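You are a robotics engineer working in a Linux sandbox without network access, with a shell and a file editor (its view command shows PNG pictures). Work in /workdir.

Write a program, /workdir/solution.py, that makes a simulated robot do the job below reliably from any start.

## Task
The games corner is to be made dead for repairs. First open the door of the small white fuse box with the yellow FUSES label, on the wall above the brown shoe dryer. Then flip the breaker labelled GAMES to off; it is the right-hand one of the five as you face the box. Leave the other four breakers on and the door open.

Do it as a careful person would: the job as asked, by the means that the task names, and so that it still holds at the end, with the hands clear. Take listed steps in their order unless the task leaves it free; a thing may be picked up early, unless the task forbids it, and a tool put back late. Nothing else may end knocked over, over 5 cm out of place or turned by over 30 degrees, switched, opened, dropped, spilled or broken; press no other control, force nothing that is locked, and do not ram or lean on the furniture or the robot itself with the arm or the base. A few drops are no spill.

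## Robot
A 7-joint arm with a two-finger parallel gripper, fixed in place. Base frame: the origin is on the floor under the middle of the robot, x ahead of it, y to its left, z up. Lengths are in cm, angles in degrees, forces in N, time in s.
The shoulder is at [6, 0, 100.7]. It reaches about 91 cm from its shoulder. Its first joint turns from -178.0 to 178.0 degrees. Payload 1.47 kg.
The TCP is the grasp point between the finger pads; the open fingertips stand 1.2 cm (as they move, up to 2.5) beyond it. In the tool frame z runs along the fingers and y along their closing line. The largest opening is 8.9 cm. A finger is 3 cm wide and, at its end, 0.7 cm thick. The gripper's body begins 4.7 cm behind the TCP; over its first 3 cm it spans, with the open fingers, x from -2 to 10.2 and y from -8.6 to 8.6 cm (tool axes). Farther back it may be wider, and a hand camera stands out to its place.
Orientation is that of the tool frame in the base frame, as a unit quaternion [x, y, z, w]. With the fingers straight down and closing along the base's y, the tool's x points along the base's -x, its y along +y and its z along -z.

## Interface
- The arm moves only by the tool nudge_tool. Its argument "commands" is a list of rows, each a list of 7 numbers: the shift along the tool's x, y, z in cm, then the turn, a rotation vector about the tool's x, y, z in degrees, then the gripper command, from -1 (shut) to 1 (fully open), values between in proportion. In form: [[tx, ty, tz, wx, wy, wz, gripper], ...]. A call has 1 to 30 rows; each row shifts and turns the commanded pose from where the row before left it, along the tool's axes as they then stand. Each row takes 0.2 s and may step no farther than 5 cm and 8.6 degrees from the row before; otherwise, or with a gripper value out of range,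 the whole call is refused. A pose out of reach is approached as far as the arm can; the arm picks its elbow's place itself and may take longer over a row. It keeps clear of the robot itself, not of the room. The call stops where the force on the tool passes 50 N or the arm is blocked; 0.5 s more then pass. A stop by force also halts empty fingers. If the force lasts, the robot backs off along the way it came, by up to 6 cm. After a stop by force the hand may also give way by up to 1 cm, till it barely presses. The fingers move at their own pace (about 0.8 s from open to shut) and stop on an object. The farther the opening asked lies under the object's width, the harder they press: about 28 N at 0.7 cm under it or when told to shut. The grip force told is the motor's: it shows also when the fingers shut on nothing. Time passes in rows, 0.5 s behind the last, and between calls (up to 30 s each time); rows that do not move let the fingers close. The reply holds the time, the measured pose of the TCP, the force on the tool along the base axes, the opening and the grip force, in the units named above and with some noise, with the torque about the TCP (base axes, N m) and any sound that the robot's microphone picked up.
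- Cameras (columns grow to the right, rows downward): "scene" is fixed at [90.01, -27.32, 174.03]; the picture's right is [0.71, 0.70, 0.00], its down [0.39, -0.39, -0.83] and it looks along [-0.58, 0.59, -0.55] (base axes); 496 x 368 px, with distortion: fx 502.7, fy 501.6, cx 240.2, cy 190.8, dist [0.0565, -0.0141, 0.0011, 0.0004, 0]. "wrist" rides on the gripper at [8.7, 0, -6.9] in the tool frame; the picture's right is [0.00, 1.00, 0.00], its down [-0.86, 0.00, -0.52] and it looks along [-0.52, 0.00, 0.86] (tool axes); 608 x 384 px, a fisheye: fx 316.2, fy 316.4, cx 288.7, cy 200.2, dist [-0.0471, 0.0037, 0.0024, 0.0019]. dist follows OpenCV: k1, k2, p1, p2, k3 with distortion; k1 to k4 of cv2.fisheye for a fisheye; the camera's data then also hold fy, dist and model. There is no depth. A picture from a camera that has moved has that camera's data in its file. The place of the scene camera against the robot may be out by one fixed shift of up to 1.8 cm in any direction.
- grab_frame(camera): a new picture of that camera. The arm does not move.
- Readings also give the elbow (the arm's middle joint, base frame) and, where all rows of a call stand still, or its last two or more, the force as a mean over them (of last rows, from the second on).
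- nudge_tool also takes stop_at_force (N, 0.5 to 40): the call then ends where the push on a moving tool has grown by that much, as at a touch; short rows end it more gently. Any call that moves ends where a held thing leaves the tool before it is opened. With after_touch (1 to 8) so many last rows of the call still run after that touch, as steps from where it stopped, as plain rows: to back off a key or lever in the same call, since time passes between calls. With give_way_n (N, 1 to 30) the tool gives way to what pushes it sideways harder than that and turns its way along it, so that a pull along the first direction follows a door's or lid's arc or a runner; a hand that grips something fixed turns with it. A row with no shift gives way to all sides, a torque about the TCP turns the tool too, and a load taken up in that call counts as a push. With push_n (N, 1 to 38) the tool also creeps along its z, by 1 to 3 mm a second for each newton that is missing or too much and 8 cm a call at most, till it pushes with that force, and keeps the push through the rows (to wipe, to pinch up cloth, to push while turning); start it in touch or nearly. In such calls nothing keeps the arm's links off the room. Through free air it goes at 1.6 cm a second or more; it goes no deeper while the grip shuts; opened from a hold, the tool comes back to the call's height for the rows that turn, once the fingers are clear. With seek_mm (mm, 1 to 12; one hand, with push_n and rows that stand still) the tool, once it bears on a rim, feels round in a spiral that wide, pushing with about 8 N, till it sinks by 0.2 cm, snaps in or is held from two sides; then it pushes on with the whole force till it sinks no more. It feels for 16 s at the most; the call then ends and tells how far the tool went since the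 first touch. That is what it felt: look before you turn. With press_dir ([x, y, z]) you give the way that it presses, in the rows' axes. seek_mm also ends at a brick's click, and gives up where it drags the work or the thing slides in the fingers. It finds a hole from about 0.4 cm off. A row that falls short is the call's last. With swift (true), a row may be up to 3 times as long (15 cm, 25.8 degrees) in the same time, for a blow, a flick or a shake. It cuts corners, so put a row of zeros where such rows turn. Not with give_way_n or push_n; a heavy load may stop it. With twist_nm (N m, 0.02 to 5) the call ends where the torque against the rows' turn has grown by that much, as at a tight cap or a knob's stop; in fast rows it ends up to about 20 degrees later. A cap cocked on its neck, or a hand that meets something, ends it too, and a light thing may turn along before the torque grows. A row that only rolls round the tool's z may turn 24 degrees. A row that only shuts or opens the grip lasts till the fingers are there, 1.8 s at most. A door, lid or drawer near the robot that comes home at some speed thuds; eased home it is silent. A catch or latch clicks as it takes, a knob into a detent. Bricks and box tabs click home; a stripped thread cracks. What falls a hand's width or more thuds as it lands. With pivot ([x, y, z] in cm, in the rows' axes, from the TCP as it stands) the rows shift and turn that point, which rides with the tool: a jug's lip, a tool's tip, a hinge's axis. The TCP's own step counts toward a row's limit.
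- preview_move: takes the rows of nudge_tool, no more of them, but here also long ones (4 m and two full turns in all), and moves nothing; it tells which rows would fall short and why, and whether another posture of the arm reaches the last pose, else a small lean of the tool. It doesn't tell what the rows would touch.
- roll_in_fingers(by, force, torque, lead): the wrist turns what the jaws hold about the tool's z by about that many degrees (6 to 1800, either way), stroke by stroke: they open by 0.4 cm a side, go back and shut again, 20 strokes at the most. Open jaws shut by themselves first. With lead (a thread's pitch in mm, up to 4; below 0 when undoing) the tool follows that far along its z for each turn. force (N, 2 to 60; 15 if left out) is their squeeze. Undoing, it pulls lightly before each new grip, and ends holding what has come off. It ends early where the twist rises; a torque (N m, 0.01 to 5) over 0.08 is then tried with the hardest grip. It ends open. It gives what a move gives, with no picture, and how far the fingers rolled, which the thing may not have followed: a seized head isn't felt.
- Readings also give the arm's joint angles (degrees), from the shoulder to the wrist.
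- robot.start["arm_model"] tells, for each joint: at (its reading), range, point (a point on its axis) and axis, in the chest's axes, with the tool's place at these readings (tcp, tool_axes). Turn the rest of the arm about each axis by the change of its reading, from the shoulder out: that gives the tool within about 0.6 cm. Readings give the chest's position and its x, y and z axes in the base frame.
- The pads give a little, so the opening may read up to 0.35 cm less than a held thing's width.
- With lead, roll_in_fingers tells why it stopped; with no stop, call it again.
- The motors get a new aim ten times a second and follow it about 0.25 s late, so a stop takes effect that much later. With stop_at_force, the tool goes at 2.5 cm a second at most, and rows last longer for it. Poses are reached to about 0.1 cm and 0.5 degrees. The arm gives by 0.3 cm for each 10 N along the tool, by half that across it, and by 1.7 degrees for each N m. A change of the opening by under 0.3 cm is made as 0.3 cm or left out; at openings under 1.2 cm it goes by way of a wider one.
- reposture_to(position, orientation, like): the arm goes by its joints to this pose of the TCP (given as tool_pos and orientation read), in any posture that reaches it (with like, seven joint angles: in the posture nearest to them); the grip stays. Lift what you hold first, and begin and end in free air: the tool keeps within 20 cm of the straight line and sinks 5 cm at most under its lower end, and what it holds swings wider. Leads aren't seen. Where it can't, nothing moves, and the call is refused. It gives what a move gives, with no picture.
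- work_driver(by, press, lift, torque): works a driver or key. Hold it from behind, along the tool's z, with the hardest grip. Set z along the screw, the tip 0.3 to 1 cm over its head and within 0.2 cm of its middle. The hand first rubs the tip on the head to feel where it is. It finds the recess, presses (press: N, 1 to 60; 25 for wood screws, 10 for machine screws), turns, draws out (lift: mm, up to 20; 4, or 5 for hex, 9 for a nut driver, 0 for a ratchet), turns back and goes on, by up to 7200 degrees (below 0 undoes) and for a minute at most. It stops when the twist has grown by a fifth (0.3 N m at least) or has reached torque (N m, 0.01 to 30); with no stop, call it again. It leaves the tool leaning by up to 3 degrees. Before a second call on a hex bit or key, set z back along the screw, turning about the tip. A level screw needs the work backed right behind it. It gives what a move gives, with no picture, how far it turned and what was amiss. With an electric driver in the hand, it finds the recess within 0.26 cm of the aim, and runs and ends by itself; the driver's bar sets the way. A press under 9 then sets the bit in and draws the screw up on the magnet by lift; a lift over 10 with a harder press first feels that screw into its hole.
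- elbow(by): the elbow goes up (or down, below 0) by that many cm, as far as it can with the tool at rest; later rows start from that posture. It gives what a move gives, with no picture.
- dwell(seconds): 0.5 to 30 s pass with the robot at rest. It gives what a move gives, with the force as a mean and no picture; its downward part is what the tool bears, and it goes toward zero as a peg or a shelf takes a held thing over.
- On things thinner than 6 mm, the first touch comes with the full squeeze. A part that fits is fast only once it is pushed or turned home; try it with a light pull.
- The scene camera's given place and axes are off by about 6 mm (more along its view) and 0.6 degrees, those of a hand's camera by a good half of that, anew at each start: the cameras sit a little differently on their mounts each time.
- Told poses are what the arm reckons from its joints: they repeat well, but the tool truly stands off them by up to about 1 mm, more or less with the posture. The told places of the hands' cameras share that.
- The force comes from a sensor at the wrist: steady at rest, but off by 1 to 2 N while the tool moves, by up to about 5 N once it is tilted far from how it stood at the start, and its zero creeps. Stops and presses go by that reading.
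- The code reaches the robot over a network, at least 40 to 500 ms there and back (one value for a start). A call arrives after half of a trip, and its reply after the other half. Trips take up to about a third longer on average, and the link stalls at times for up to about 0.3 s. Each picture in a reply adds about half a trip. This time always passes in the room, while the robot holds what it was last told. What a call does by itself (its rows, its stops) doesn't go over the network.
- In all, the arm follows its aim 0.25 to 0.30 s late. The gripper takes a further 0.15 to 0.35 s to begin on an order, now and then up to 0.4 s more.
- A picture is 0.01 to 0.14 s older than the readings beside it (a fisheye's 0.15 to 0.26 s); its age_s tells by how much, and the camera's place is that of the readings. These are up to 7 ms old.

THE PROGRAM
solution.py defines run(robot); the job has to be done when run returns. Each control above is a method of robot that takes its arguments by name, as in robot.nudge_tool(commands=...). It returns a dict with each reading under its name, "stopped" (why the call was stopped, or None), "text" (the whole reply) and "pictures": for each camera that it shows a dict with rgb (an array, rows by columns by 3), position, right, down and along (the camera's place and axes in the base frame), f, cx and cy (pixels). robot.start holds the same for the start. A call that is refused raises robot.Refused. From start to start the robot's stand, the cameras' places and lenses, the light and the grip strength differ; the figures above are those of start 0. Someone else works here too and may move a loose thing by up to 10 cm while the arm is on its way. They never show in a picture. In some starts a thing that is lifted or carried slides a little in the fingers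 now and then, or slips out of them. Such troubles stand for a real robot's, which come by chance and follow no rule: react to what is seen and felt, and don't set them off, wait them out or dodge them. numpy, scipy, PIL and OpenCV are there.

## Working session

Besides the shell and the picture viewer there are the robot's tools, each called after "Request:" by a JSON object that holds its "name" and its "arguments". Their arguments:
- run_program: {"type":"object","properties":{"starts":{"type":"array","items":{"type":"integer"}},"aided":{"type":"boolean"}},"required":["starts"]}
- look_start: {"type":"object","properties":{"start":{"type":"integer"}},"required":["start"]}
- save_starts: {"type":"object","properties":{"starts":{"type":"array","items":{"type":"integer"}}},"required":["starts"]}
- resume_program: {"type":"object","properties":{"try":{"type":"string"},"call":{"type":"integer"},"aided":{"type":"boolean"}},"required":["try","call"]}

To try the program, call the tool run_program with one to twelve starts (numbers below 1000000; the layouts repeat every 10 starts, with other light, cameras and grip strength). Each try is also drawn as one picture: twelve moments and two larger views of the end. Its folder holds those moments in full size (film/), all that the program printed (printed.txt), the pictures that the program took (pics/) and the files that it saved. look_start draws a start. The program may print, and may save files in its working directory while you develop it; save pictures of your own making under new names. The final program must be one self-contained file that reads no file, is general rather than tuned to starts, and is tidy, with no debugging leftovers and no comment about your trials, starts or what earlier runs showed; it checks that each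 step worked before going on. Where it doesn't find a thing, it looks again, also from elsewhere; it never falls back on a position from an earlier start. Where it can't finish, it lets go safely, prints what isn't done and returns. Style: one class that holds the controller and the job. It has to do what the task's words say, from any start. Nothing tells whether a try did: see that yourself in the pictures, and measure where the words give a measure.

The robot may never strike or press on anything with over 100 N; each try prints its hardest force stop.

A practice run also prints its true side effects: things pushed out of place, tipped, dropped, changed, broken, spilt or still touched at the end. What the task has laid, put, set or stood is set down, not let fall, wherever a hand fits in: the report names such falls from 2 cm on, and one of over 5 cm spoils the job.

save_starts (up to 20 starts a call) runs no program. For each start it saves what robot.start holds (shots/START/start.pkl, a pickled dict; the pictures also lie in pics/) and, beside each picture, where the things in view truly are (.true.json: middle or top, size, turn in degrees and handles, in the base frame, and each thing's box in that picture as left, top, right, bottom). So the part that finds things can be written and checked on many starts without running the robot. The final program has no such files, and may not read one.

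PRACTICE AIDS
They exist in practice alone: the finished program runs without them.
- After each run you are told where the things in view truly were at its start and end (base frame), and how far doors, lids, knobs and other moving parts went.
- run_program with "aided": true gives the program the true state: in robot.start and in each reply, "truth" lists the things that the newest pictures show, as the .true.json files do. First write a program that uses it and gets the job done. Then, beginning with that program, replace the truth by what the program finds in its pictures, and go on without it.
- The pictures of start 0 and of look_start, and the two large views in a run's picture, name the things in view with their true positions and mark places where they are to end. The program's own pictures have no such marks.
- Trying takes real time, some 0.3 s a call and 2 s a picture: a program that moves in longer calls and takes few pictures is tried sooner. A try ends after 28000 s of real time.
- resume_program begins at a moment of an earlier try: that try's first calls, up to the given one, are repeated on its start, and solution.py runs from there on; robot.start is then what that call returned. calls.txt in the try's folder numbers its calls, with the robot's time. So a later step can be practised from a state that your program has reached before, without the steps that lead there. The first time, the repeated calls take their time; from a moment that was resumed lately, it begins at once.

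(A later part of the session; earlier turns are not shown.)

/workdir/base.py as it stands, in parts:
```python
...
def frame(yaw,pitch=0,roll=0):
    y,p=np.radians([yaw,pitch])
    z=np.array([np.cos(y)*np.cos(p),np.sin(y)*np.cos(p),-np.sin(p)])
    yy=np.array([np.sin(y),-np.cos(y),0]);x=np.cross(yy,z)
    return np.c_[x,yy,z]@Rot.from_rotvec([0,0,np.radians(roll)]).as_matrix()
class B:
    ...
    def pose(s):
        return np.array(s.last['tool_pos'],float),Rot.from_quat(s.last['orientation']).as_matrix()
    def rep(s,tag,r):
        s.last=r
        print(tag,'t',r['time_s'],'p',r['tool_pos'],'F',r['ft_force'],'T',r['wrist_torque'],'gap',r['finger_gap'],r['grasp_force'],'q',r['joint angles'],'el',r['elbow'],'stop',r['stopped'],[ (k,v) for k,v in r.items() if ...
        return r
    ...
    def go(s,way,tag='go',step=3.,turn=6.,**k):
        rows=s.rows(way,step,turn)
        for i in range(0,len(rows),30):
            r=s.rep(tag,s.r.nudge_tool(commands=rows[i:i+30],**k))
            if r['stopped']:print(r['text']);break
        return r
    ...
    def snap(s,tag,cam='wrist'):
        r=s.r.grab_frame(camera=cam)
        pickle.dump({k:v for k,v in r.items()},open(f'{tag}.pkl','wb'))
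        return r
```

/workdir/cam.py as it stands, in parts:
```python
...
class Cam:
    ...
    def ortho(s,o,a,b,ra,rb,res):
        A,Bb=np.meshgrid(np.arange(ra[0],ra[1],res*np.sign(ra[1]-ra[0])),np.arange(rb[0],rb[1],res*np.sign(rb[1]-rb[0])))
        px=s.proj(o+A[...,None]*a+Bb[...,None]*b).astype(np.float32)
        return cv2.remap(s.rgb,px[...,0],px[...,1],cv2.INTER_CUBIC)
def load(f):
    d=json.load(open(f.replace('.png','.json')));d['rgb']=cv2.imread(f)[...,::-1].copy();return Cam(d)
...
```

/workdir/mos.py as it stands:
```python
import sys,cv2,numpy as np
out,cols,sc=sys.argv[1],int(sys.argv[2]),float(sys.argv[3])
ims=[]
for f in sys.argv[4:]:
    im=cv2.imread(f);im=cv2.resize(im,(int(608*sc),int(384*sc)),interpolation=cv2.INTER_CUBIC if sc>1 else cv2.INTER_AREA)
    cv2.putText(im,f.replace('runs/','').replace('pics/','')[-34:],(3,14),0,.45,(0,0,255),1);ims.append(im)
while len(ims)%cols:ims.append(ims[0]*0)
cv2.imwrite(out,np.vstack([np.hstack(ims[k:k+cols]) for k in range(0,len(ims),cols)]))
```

Request:
{"name": "resume_program", "arguments": {"try": "005_start8", "call": 40, "aided": true}}

```text
start 8: the program ran to its end; ended at 60 s after 16 calls; force stops 0; side effects: none; picture: runs/006_start8/film.png
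truly, at the start (base frame, cm): fuse box door middle [60.5, 31.2, 120.0], turned to 0.0 degrees (shut 0.0, open 120.0)
truly, at the end (base frame, cm): fuse box door middle [35.1, 33.6, 120.0], turned to 94.4 degrees (shut 0.0, open 120.0); games breaker middle [69.7, 25.2, 120.6], turned to 28.0 degrees (shut -28.0, open 28.0); air breaker middle [66.1, 29.3, 120.6], turned to 28.0 degrees (shut -28.0, open 28.0); care breaker middle [62.5, 33.4, 120.6], turned to 28.0 degrees (shut -28.0, open 28.0); bench breaker middle [58.9, 37.6, 120.6], turned to 28.0 degrees (shut -28.0, open 28.0); cardio breaker middle [55.3, 41.7, 120.6], turned to 28.0 degrees (shut -28.0, open 28.0)
truly, parts that move: fuse box door turns from 0 (shut) to 120 (open) degrees: 0 at the start, 0 to 94.4 on the way, 94.4 at the end; air filter door turns from 0 (shut) to 110 (open) degrees: 0 at the start, 0 to 0 on the way, 0 at the end; games breaker turns from -28 (shut) to 28 (open) degrees: 28 at the start, 28 to 28 on the way, 28 at the end; bench breaker turns from -28 (shut) to 28 (open) degrees: 28 at the start, 28 to 28 on the way, 28 at the end; care breaker turns from -28 (shut) to 28 (open) degrees: 28 at the start, 28 to 28 on the way, 28 at the end; air breaker turns from -28 (shut) to 28 (open) degrees: 28 at the start, 28 to 28 on the way, 28 at the end; cardio breaker turns from -28 (shut) to 28 (open) degrees: 28 at the start, 28 to 28 on the way, 28 at the end; gel dispenser lever turns from 0 (shut) to 14 (open) degrees: -0 at the start, -0 to -0 on the way, -0 at the end
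 turn about the tool's z of", [100.0, -240.0])] []
go t 50.6 p [46.54, 19.35, 136.98] F [0.1, 0.3, 0.3] T [-0.05, 0.07, -0.02] gap 8.83 0.0 q [-45.0, 78.3, 154.9, 115.6, -98.9, 91.6, 41.6] el [27.2, -17.99, 111.3] stop None [("joints allow a turn about the tool's z of", [150.0, -210.0])] []
go t 53.5 p [48.11, 20.85, 122.08] F [0.2, 0.0, 0.4] T [-0.05, 0.07, 0.03] gap 8.83 0.0 q [-66.3, 106.4, 126.2, 145.9, -124.8, 50.3, 44.1] el [21.48, -24.79, 95.38] stop None [("joints allow a turn about the tool's z of", [130.0, -320.0])] []
go t 55.9 p [57.47, 14.56, 119.96] F [0.1, 0.1, 0.4] T [-0.05, 0.06, 0.0] gap 8.83 0.1 q [-74.0, 98.7, 111.5, 130.4, -124.7, 22.1, 38.8] el [18.8, -26.8, 98.2] stop None [("joints allow a turn about the tool's z of", [150.0, -290.0])] []
go t 58.2 p [57.45, 22.08, 116.96] F [0.4, 0.0, 0.1] T [-0.02, 0.03, 0.04] gap 8.83 0.0 q [-62.9, 104.8, 108.5, 130.3, -153.0, 26.5, 56.0] el [23.49, -23.29, 94.79] stop None [("joints allow a turn about the tool's z of", [130.0, -280.0])] []
go t 59.8 p [63.5, 19.69, 122.05] F [-0.1, -0.1, 0.2] T [-0.04, 0.05, 0.0] gap 0.0 20.4 q [-63.9, 76.8, 111.7, 114.7, -101.7, 27.5, 32.9] el [22.7, -23.1, 109.28] stop None [("joints allow a turn about the tool's z of", [160.0, -210.0])] []
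{'name': 'fuse box door', 'centre': [35.1, 33.6, 120.0], 'handles': [[22.7, 29.1, 120.0]], 'moves': 'turns', 'axis': [0.0, 0.0, -1.0], 'pivot': [48.9, 44.1, 120.0], 'now': 94.4, 'shut_open': [0.0, 120.0]}
{'name': 'games breaker', 'centre': [69.7, 25.2, 120.6], 'handles': [[69.4, 24.9, 120.8]], 'moves': 'turns', 'axis': [-0.66, 0.75, 0.0], 'pivot': [70.6, 25.9, 120.0], 'now': 28.0, 'shut_open': [-28.0, 28.0]}
{'name': 'air breaker', 'centre': [66.1, 29.3, 120.6], 'handles': [[65.8, 29.0, 120.8]], 'moves': 'turns', 'axis': [-0.66, 0.75, 0.0], 'pivot': [67.0, 30.1, 120.0], 'now': 28.0, 'shut_open': [-28.0, 28.0]}
{'name': 'care breaker', 'centre': [62.5, 33.4, 120.6], 'handles': [[62.2, 33.2, 120.8]], 'moves': 'turns', 'axis': [-0.66, 0.75, 0.0], 'pivot': [63.4, 34.2, 120.0], 'now': 28.0, 'shut_open': [-28.0, 28.0]}
{'name': 'bench breaker', 'centre': [58.9, 37.6, 120.6], 'handles': [[58.6, 37.3, 120.8]], 'moves': 'turns', 'axis': [-0.66, 0.75, 0.0], 'pivot': [59.8, 38.3, 120.0], 'now': 28.0, 'shut_open': [-28.0, 28.0]}
{'name': 'cardio breaker', 'centre': [55.3, 41.7, 120.6], 'handles': [[55.0, 41.5, 120.8]], 'moves': 'turns', 'axis': [-0.66, 0.75, 0.0], 'pivot': [56.2, 42.5, 120.0], 'now': 28.0, 'shut_open': [-28.0, 28.0]}
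```

```bash
cd /workdir; head -3 runs/006_start8/printed.txt | cut -c1-220; ls runs/006_start8/pics/*.png | tail -8;  python3 mos.py my/m.png 3 1 $(ls runs/006_start8/pics/*.png | tail -7 | head -6)
```

```text
go t 43.9 p [20.66, 36.86, 128.01] F [0.4, -0.1, 0.2] T [0.03, 0.06, -0.05] gap 4.4 0.1 q [-44.6, -19.1, 130.9, 72.3, -54.2, 127.3, 99.4] el [-0.39, 11.9, 127.32] stop None [("joints allow a turn about the tool's z of", 
go t 45.8 p [24.39, 38.72, 140.01] F [-0.1, 0.2, -0.2] T [-0.02, -0.01, -0.04] gap 4.4 0.0 q [-30.5, 1.1, 131.5, 74.2, -75.8, 113.6, 79.7] el [5.5, 4.91, 130.11] stop None [("joints allow a turn about the tool's z of", [
go t 48.6 p [35.78, 28.84, 139.91] F [0.7, 0.1, 0.1] T [-0.03, 0.07, -0.01] gap 4.4 0.1 q [-39.0, 42.4, 151.9, 103.5, -97.0, 110.8, 71.3] el [20.3, -8.4, 125.39] stop None [("joints allow a turn about the tool's z of", [
runs/006_start8/pics/051_wrist.png
runs/006_start8/pics/054_wrist.png
runs/006_start8/pics/056_wrist.png
runs/006_start8/pics/058_wrist.png
runs/006_start8/pics/061_wrist.png
runs/006_start8/pics/063_wrist.png
runs/006_start8/pics/065_wrist.png
runs/006_start8/pics/066_scene.png
```

View /workdir/my/m.png

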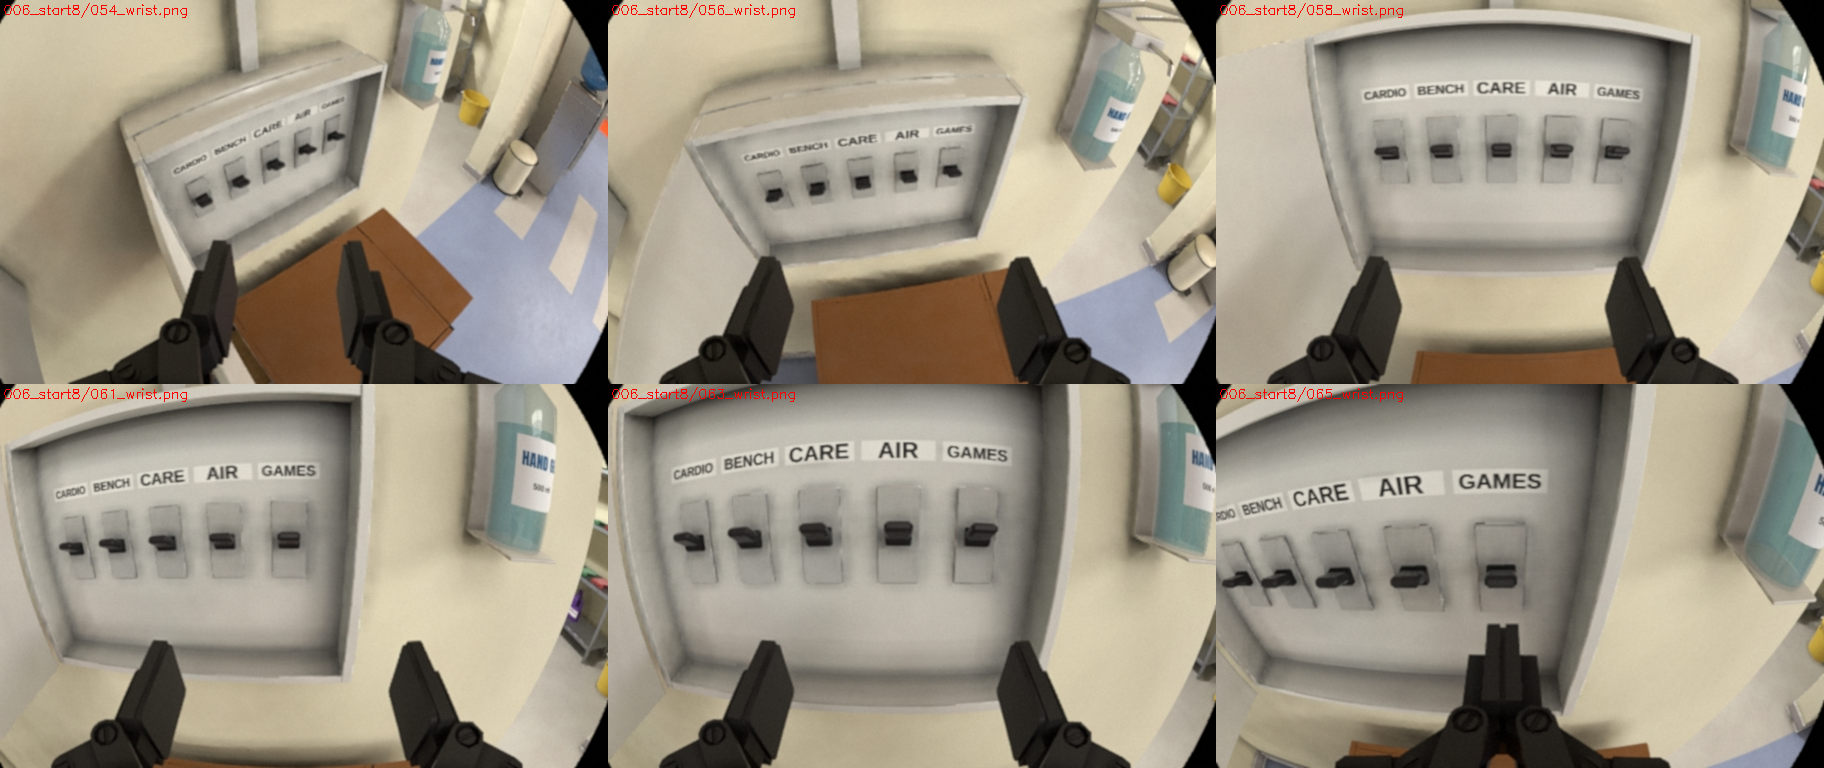

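```bash
cd /workdir; tail -2 runs/006_start8/calls.txt; sed -i "s/,\[ (k,v) for k,v in r.items() if k not in (/,[ (k,v) for k,v in r.items() if k[:8]!='joints a' and k not in (/" base.py
cat base.py > solution.py; cat >> solution.py <<'E'
def run(robot):
    b=B(robot)
    piv=np.array([70.6,25.9,120]);ang=-48.9
    def at(u,v,z):
        a=np.radians(ang);return piv+u*np.array([np.cos(a),np.sin(a),0])-v*np.array([-np.sin(a),np.cos(a),0])+[0,0,z]
    N=ang+90
    b.g=-1
    b.rep('elbow',robot.elbow(by=30))
    T=frame(N,0)
    b.go([(at(0,6,3.7),T)]);b.snap('c0')
    r=b.go([(at(0,1.5,3.7),T)],step=.25,stop_at_force=3);b.snap('c1')
    p,_=b.pose();print('touch v',(p-piv)@-T[:,2])
    b.go([(p-T[:,2]*1.0,T)])
    for i in range(15):
        r=b.rep('dn',robot.nudge_tool(commands=[[-.2,0,0,0,0,0,-1],[0,0,0,0,0,0,-1],[0,0,0,0,0,0,-1]]))
        s=b.snap(f'd{i}');print([a['now'] for a in s['truth'] if 'games' in a['name']])
        if abs(r['ft_force'][2])>30 or r['stopped']:break
    b.go([(at(0,8,1),T)]);b.g=1
    b.go([(at(0,14,-3),frame(N,-10))]);b.snap('e0')
    b.go([(at(-11,20,2),frame(N,0))]);b.snap('e1')
E
```

```text
55 59.9 s grab_frame
56 60.1 s grab_frame
```

Request:
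{"name": "resume_program", "arguments": {"try": "006_start8", "call": 56, "aided": true}}

```text
start 8: the program ran to its end; ended at 96 s after 41 calls; force stops 0; side effects: none; picture: runs/007_start8/film.png
truly, at the start (base frame, cm): fuse box door middle [60.5, 31.2, 120.0], turned to 0.0 degrees (shut 0.0, open 120.0)
truly, at the end (base frame, cm): fuse box door middle [35.1, 33.6, 120.0], turned to 94.4 degrees (shut 0.0, open 120.0); games breaker middle [69.7, 25.2, 119.4], turned to -28.0 degrees (shut -28.0, open 28.0); care breaker middle [62.5, 33.4, 120.6], turned to 28.0 degrees (shut -28.0, open 28.0); air breaker middle [66.1, 29.3, 120.6], turned to 28.0 degrees (shut -28.0, open 28.0); bench breaker middle [58.9, 37.6, 120.6], turned to 28.0 degrees (shut -28.0, open 28.0); cardio breaker middle [55.3, 41.7, 120.6], turned to 28.0 degrees (shut -28.0, open 28.0); gel dispenser lever middle [82.0, 4.0, 146.4], turned to -0.0 degrees (shut 0.0, open 14.0)
truly, parts that move: fuse box door turns from 0 (shut) to 120 (open) degrees: 0 at the start, 0 to 94.4 on the way, 94.4 at the end; games breaker turns from -28 (shut) to 28 (open) degrees: 28 at the start, -28 to 28 on the way, -28 at the end; fresh air fan dial turns from -75 (shut) to 75 (open) degrees: -75 at the start, -75 to -75 on the way, -75 at the end; cardio breaker turns from -28 (shut) to 28 (open) degrees: 28 at the start, 28 to 28 on the way, 28 at the end; bench breaker turns from -28 (shut) to 28 (open) degrees: 28 at the start, 28 to 28 on the way, 28 at the end; care breaker turns from -28 (shut) to 28 (open) degrees: 28 at the start, 28 to 28 on the way, 28 at the end; air filter door turns from 0 (shut) to 110 (open) degrees: 0 at the start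, 0 to 0 on the way, 0 at the end; air breaker turns from -28 (shut) to 28 (open) degrees: 28 at the start, 28 to 28 on the way, 28 at the end
] T [0.04, 0.0, 0.01] gap 0.0 22.2 q [-51.9, 34.8, 76.6, 111.7, -39.8, -25.9, 1.4] el [20.98, -10.79, 124.09] stop None [('mean force', [-1.27, -0.41, 8.78])] []
[26.0]
dn t 79.9 p [67.92, 23.59, 122.74] F [-2.7, -1.4, 10.1] T [0.05, -0.01, 0.01] gap 0.0 22.2 q [-51.9, 34.8, 76.5, 112.0, -39.8, -26.3, 1.4] el [20.98, -10.79, 124.09] stop None [('mean force', [-2.53, -1.26, 10.39])] []
[22.5]
dn t 81.3 p [68.04, 23.6, 122.0] F [-0.9, -0.8, 3.2] T [-0.07, 0.09, 0.01] gap 0.0 21.9 q [-51.6, 34.8, 75.9, 112.4, -39.6, -26.3, 1.2] el [21.01, -10.8, 123.99] stop None [('mean force', [-1.8, -1.52, 5.44])] []
[3.8]
dn t 82.8 p [68.0, 23.6, 121.82] F [-0.3, -0.5, 4.1] T [-0.04, 0.07, 0.01] gap 0.0 22.2 q [-51.4, 34.8, 75.5, 112.7, -39.5, -26.8, 1.0] el [21.1, -10.71, 124.0] stop None [('mean force', [-0.17, -0.45, 3.86])] []
[-0.2]
dn t 84.2 p [68.03, 23.62, 121.81] F [-1.8, -1.2, 5.7] T [-0.01, 0.04, 0.01] gap 0.0 22.0 q [-51.1, 34.9, 75.3, 112.6, -39.4, -27.1, 0.8] el [21.2, -10.7, 124.0] stop None [('mean force', [-1.66, -1.13, 5.62])] []
[-0.5]
dn t 85.6 p [68.05, 23.61, 121.33] F [-1.7, -1.3, 2.0] T [-0.05, 0.08, 0.03] gap 0.0 21.8 q [-51.0, 34.9, 74.9, 112.9, -39.3, -27.2, 0.7] el [21.2, -10.7, 123.89] stop None [('mean force', [-1.34, -0.82, 2.64]), ('heard', 'click')] []
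[-28.0]
dn t 87.1 p [68.05, 23.61, 121.32] F [-0.9, -1.5, 4.2] T [-0.03, 0.05, 0.03] gap 0.0 22.2 q [-50.7, 34.8, 74.6, 113.0, -39.0, -27.7, 0.5] el [21.2, -10.61, 123.98] stop None [('mean force', [-1.05, -1.5, 4.17])] []
[-28.0]
dn t 88.5 p [68.04, 23.61, 121.31] F [-1.0, -1.8, 6.9] T [0.01, 0.0, -0.01] gap 0.0 22.1 q [-50.5, 34.8, 74.3, 113.0, -38.9, -28.1, 0.4] el [21.31, -10.6, 124.01] stop None [('mean force', [-0.91, -1.71, 6.74])] []
[-28.0]
dn t 90.0 p [68.04, 23.61, 121.29] F [-0.5, -1.9, 9.1] T [0.04, -0.05, -0.01] gap 0.0 21.6 q [-50.2, 34.8, 74.0, 113.1, -38.7, -28.6, 0.1] el [21.29, -10.51, 123.89] stop None [('mean force', [-0.5, -1.82, 8.84])] []
[-28.0]
go t 91.4 p [64.58, 20.74, 120.4] F [0.4, 0.2, 0.2] T [-0.04, 0.06, 0.02] gap 0.0 20.3 q [-64.8, 33.2, 83.0, 121.4, -44.9, -28.7, 5.5] el [17.79, -12.8, 124.91] stop None [] []
go t 92.8 p [60.07, 16.64, 117.03] F [0.6, 0.3, 0.2] T [-0.03, 0.04, 0.04] gap 8.88 0.0 q [-66.4, 34.6, 76.9, 134.4, -43.6, -52.4, -3.2] el [17.7, -14.1, 124.09] stop None [] []
go t 95.4 p [48.4, 21.11, 121.98] F [0.3, 0.2, 0.2] T [-0.04, 0.05, 0.02] gap 8.88 0.0 q [-119.1, 34.0, 137.2, 152.2, -32.0, -32.9, 4.2] el [2.7, -13.2, 127.2] stop None [] []
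```

```bash
cd /workdir; cut -c1-170 runs/007_start8/printed.txt | head -22;  python3 mos.py my/m.png 3 1 $(ls runs/007_start8/pics/*.png | tail -19 | sed -n '1p;2p;11p;17p;18p;19p')
```

```text
elbow t 62.1 p [63.51, 19.69, 122.0] F [0.2, 0.0, 0.6] T [-0.06, 0.1, 0.02] gap 0.0 19.8 q [-76.1, 38.7, 97.9, 119.9, -52.5, -8.8, 11.5] el [15.3, -16.01, 124.02] stop No
go t 63.2 p [66.1, 21.93, 123.69] F [-0.1, 0.3, -0.2] T [0.0, 0.01, -0.02] gap 0.0 20.1 q [-61.5, 33.5, 83.9, 115.7, -42.4, -24.3, 4.8] el [18.49, -12.09, 124.8] stop Non
go t 67.5 p [68.82, 24.28, 123.68] F [-0.9, -0.1, 0.3] T [-0.05, 0.06, -0.01] gap 0.0 20.3 q [-49.9, 35.4, 76.4, 108.8, -39.5, -23.1, 1.4] el [21.51, -10.51, 123.89] stop
time_s: 67.5
tool_pos: [68.82, 24.28, 123.68]
orientation: [0.662, 0.248, 0.662, -0.248]
ft_force: [-0.9, -0.1, 0.3]
wrist_torque: [-0.05, 0.06, -0.01]
finger_gap: 0.0
grasp_force: 20.3
joint angles: [-49.9, 35.4, 76.4, 108.8, -39.5, -23.1, 1.4]
elbow: [21.51, -10.51, 123.89]
joints allow a turn about the tool's z of: [360.0, -220.0]
chest position: [0.02, -0.02, 100.71]
chest axes: [[1.0, 0.0, 0.0], [0.0, 1.0, 0.0], [0.0, 0.0, 1.0]]
stopped in row 17: the force on the tool changed by as much as was asked; the commanded pose now lies on the row's line, as far along as the tool got
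touch v 2.4062907364833497
go t 68.5 p [68.03, 23.68, 123.7] F [0.1, 0.2, 0.4] T [-0.05, 0.07, 0.0] gap 0.0 19.4 q [-52.9, 34.8, 78.3, 110.9, -40.2, -23.7, 2.3] el [20.69, -10.89, 124.2] stop None 
dn t 69.8 p [68.06, 23.69, 123.47] F [0.2, 0.1, 0.3] T [-0.04, 0.07, 0.02] gap 0.0 20.1 q [-52.7, 34.8, 78.0, 111.0, -40.1, -23.9, 2.2] el [20.79, -10.9, 124.11] stop Non
[28.0]
dn t 71.2 p [68.06, 23.68, 123.28] F [0.2, 0.1, 0.4] T [-0.05, 0.07, 0.02] gap 0.0 19.7 q [-52.6, 34.8, 77.7, 111.2, -40.1, -24.3, 2.1] el [20.79, -10.9, 124.11] stop Non
[28.0]
```

View /workdir/my/m.png

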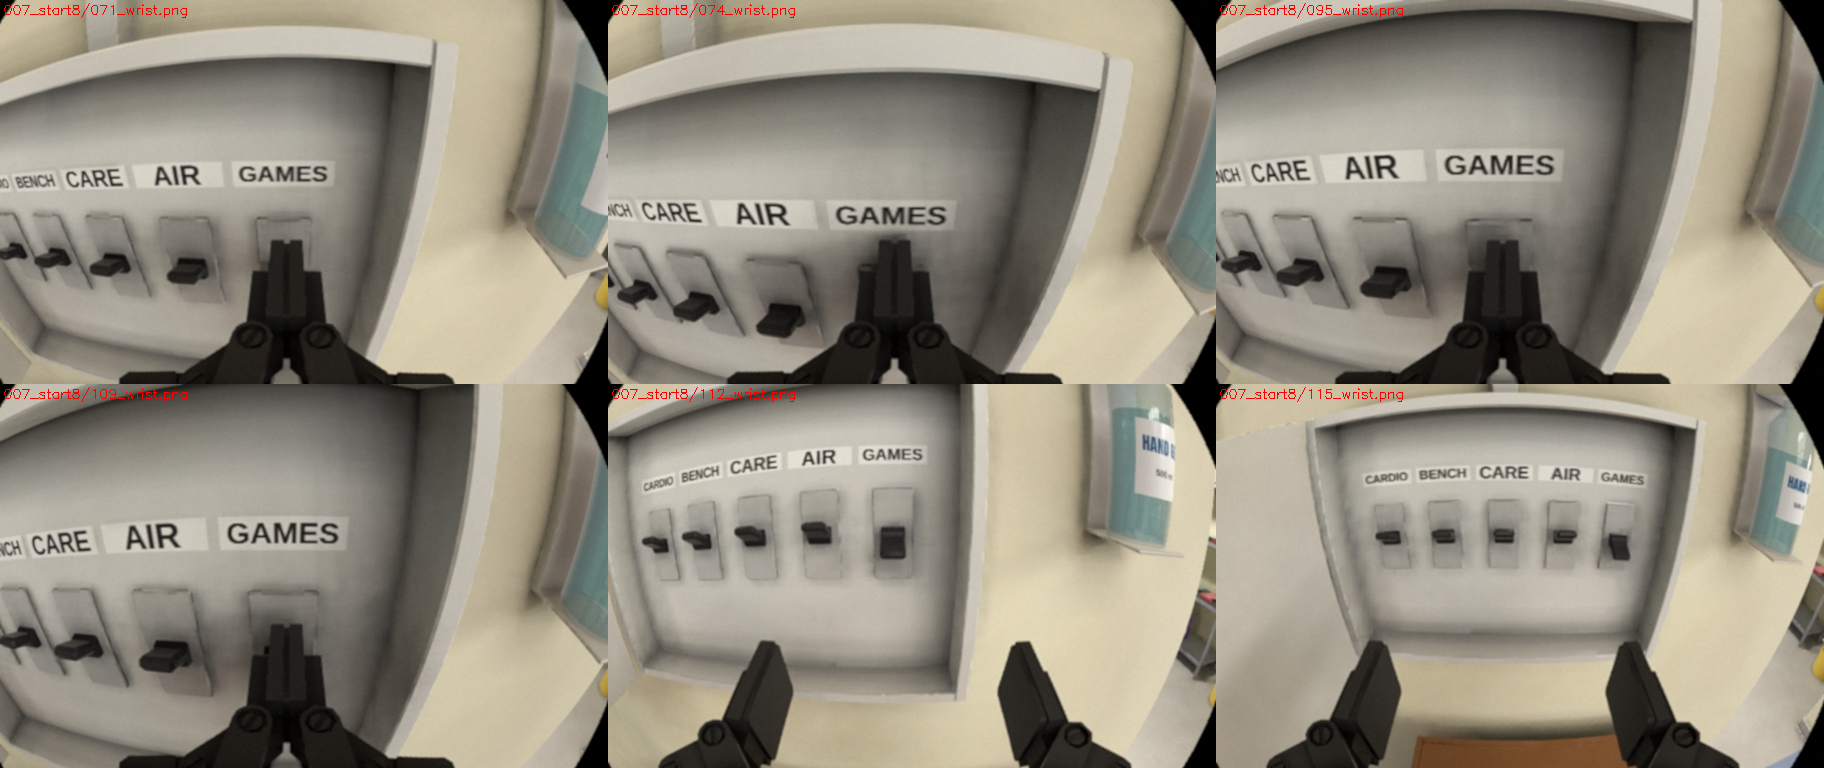

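```bash
cd /workdir; grep -A1 '^dn' runs/007_start8/printed.txt | grep -v '^--' | paste - - | sed -E 's/T \[.*stop//' | cut -c1-170; cat > t4.py <<'E'
from cam import *
np.set_printoptions(precision=2,suppress=True,linewidth=170)
piv=np.array([70.6,25.9,120]);a=np.radians(-48.9);U=np.array([np.cos(a),np.sin(a),0]);V=np.array([np.sin(a),-np.cos(a),0]);Z=np.array([0,0,1.])
fs=['006_start8/pics/056','006_start8/pics/058','006_start8/pics/061','006_start8/pics/063','006_start8/pics/065','007_start8/pics/112']
C=[load(f'runs/{f}_wrist.png') for f in fs]
for c in C:print((c.p-piv)@np.c_[U,V,Z])
ims=[c.ortho(piv,U,Z,(-29,7),(9,-6),.04) for c in C]
cv2.imwrite('my/m.png',np.vstack([np.hstack(ims[k:k+2]) for k in (0,2,4)])[...,::-1])
E
python3 t4.py
```

```text
dn t 69.8 p [68.06, 23.69, 123.47] F [0.2, 0.1, 0.3]  None [('mean force', [0.3, 0.05, 0.27])] []	[28.0]
dn t 71.2 p [68.06, 23.68, 123.28] F [0.2, 0.1, 0.4]  None [('mean force', [0.27, 0.01, 0.38])] []	[28.0]
dn t 72.7 p [68.07, 23.68, 123.07] F [0.6, 0.1, 0.4]  None [('mean force', [0.47, 0.12, 0.32])] []	[28.0]
dn t 74.1 p [68.05, 23.69, 122.96] F [0.4, -0.1, 2.2]  None [('mean force', [0.4, -0.06, 1.37])] []	[27.9]
dn t 75.5 p [68.04, 23.68, 122.94] F [0.7, -0.1, 3.9]  None [('mean force', [0.57, 0.03, 3.88])] []	[27.5]
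dn t 77.0 p [68.03, 23.65, 122.91] F [0.5, -0.3, 6.2]  None [('mean force', [0.57, 0.01, 6.06])] []	[26.6]
dn t 78.4 p [68.01, 23.64, 122.88] F [-1.3, -0.5, 8.9]  None [('mean force', [-1.27, -0.41, 8.78])] []	[26.0]
dn t 79.9 p [67.92, 23.59, 122.74] F [-2.7, -1.4, 10.1]  None [('mean force', [-2.53, -1.26, 10.39])] []	[22.5]
dn t 81.3 p [68.04, 23.6, 122.0] F [-0.9, -0.8, 3.2]  None [('mean force', [-1.8, -1.52, 5.44])] []	[3.8]
dn t 82.8 p [68.0, 23.6, 121.82] F [-0.3, -0.5, 4.1]  None [('mean force', [-0.17, -0.45, 3.86])] []	[-0.2]
dn t 84.2 p [68.03, 23.62, 121.81] F [-1.8, -1.2, 5.7]  None [('mean force', [-1.66, -1.13, 5.62])] []	[-0.5]
dn t 85.6 p [68.05, 23.61, 121.33] F [-1.7, -1.3, 2.0]  None [('mean force', [-1.34, -0.82, 2.64]), ('heard', 'click')] []	[-28.0]
dn t 87.1 p [68.05, 23.61, 121.32] F [-0.9, -1.5, 4.2]  None [('mean force', [-1.05, -1.5, 4.17])] []	[-28.0]
dn t 88.5 p [68.04, 23.61, 121.31] F [-1.0, -1.8, 6.9]  None [('mean force', [-0.91, -1.71, 6.74])] []	[-28.0]
dn t 90.0 p [68.04, 23.61, 121.29] F [-0.5, -1.9, 9.1]  None [('mean force', [-0.5, -1.82, 8.84])] []	[-28.0]
[-11.49  25.86  27.47]
[-10.99  27.12  10.75]
[ 0.03 24.92  7.99]
[-5.79 20.65  4.3 ]
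[ 0.05 14.73 11.74]
[ 0.02 22.3   4.3 ]
```

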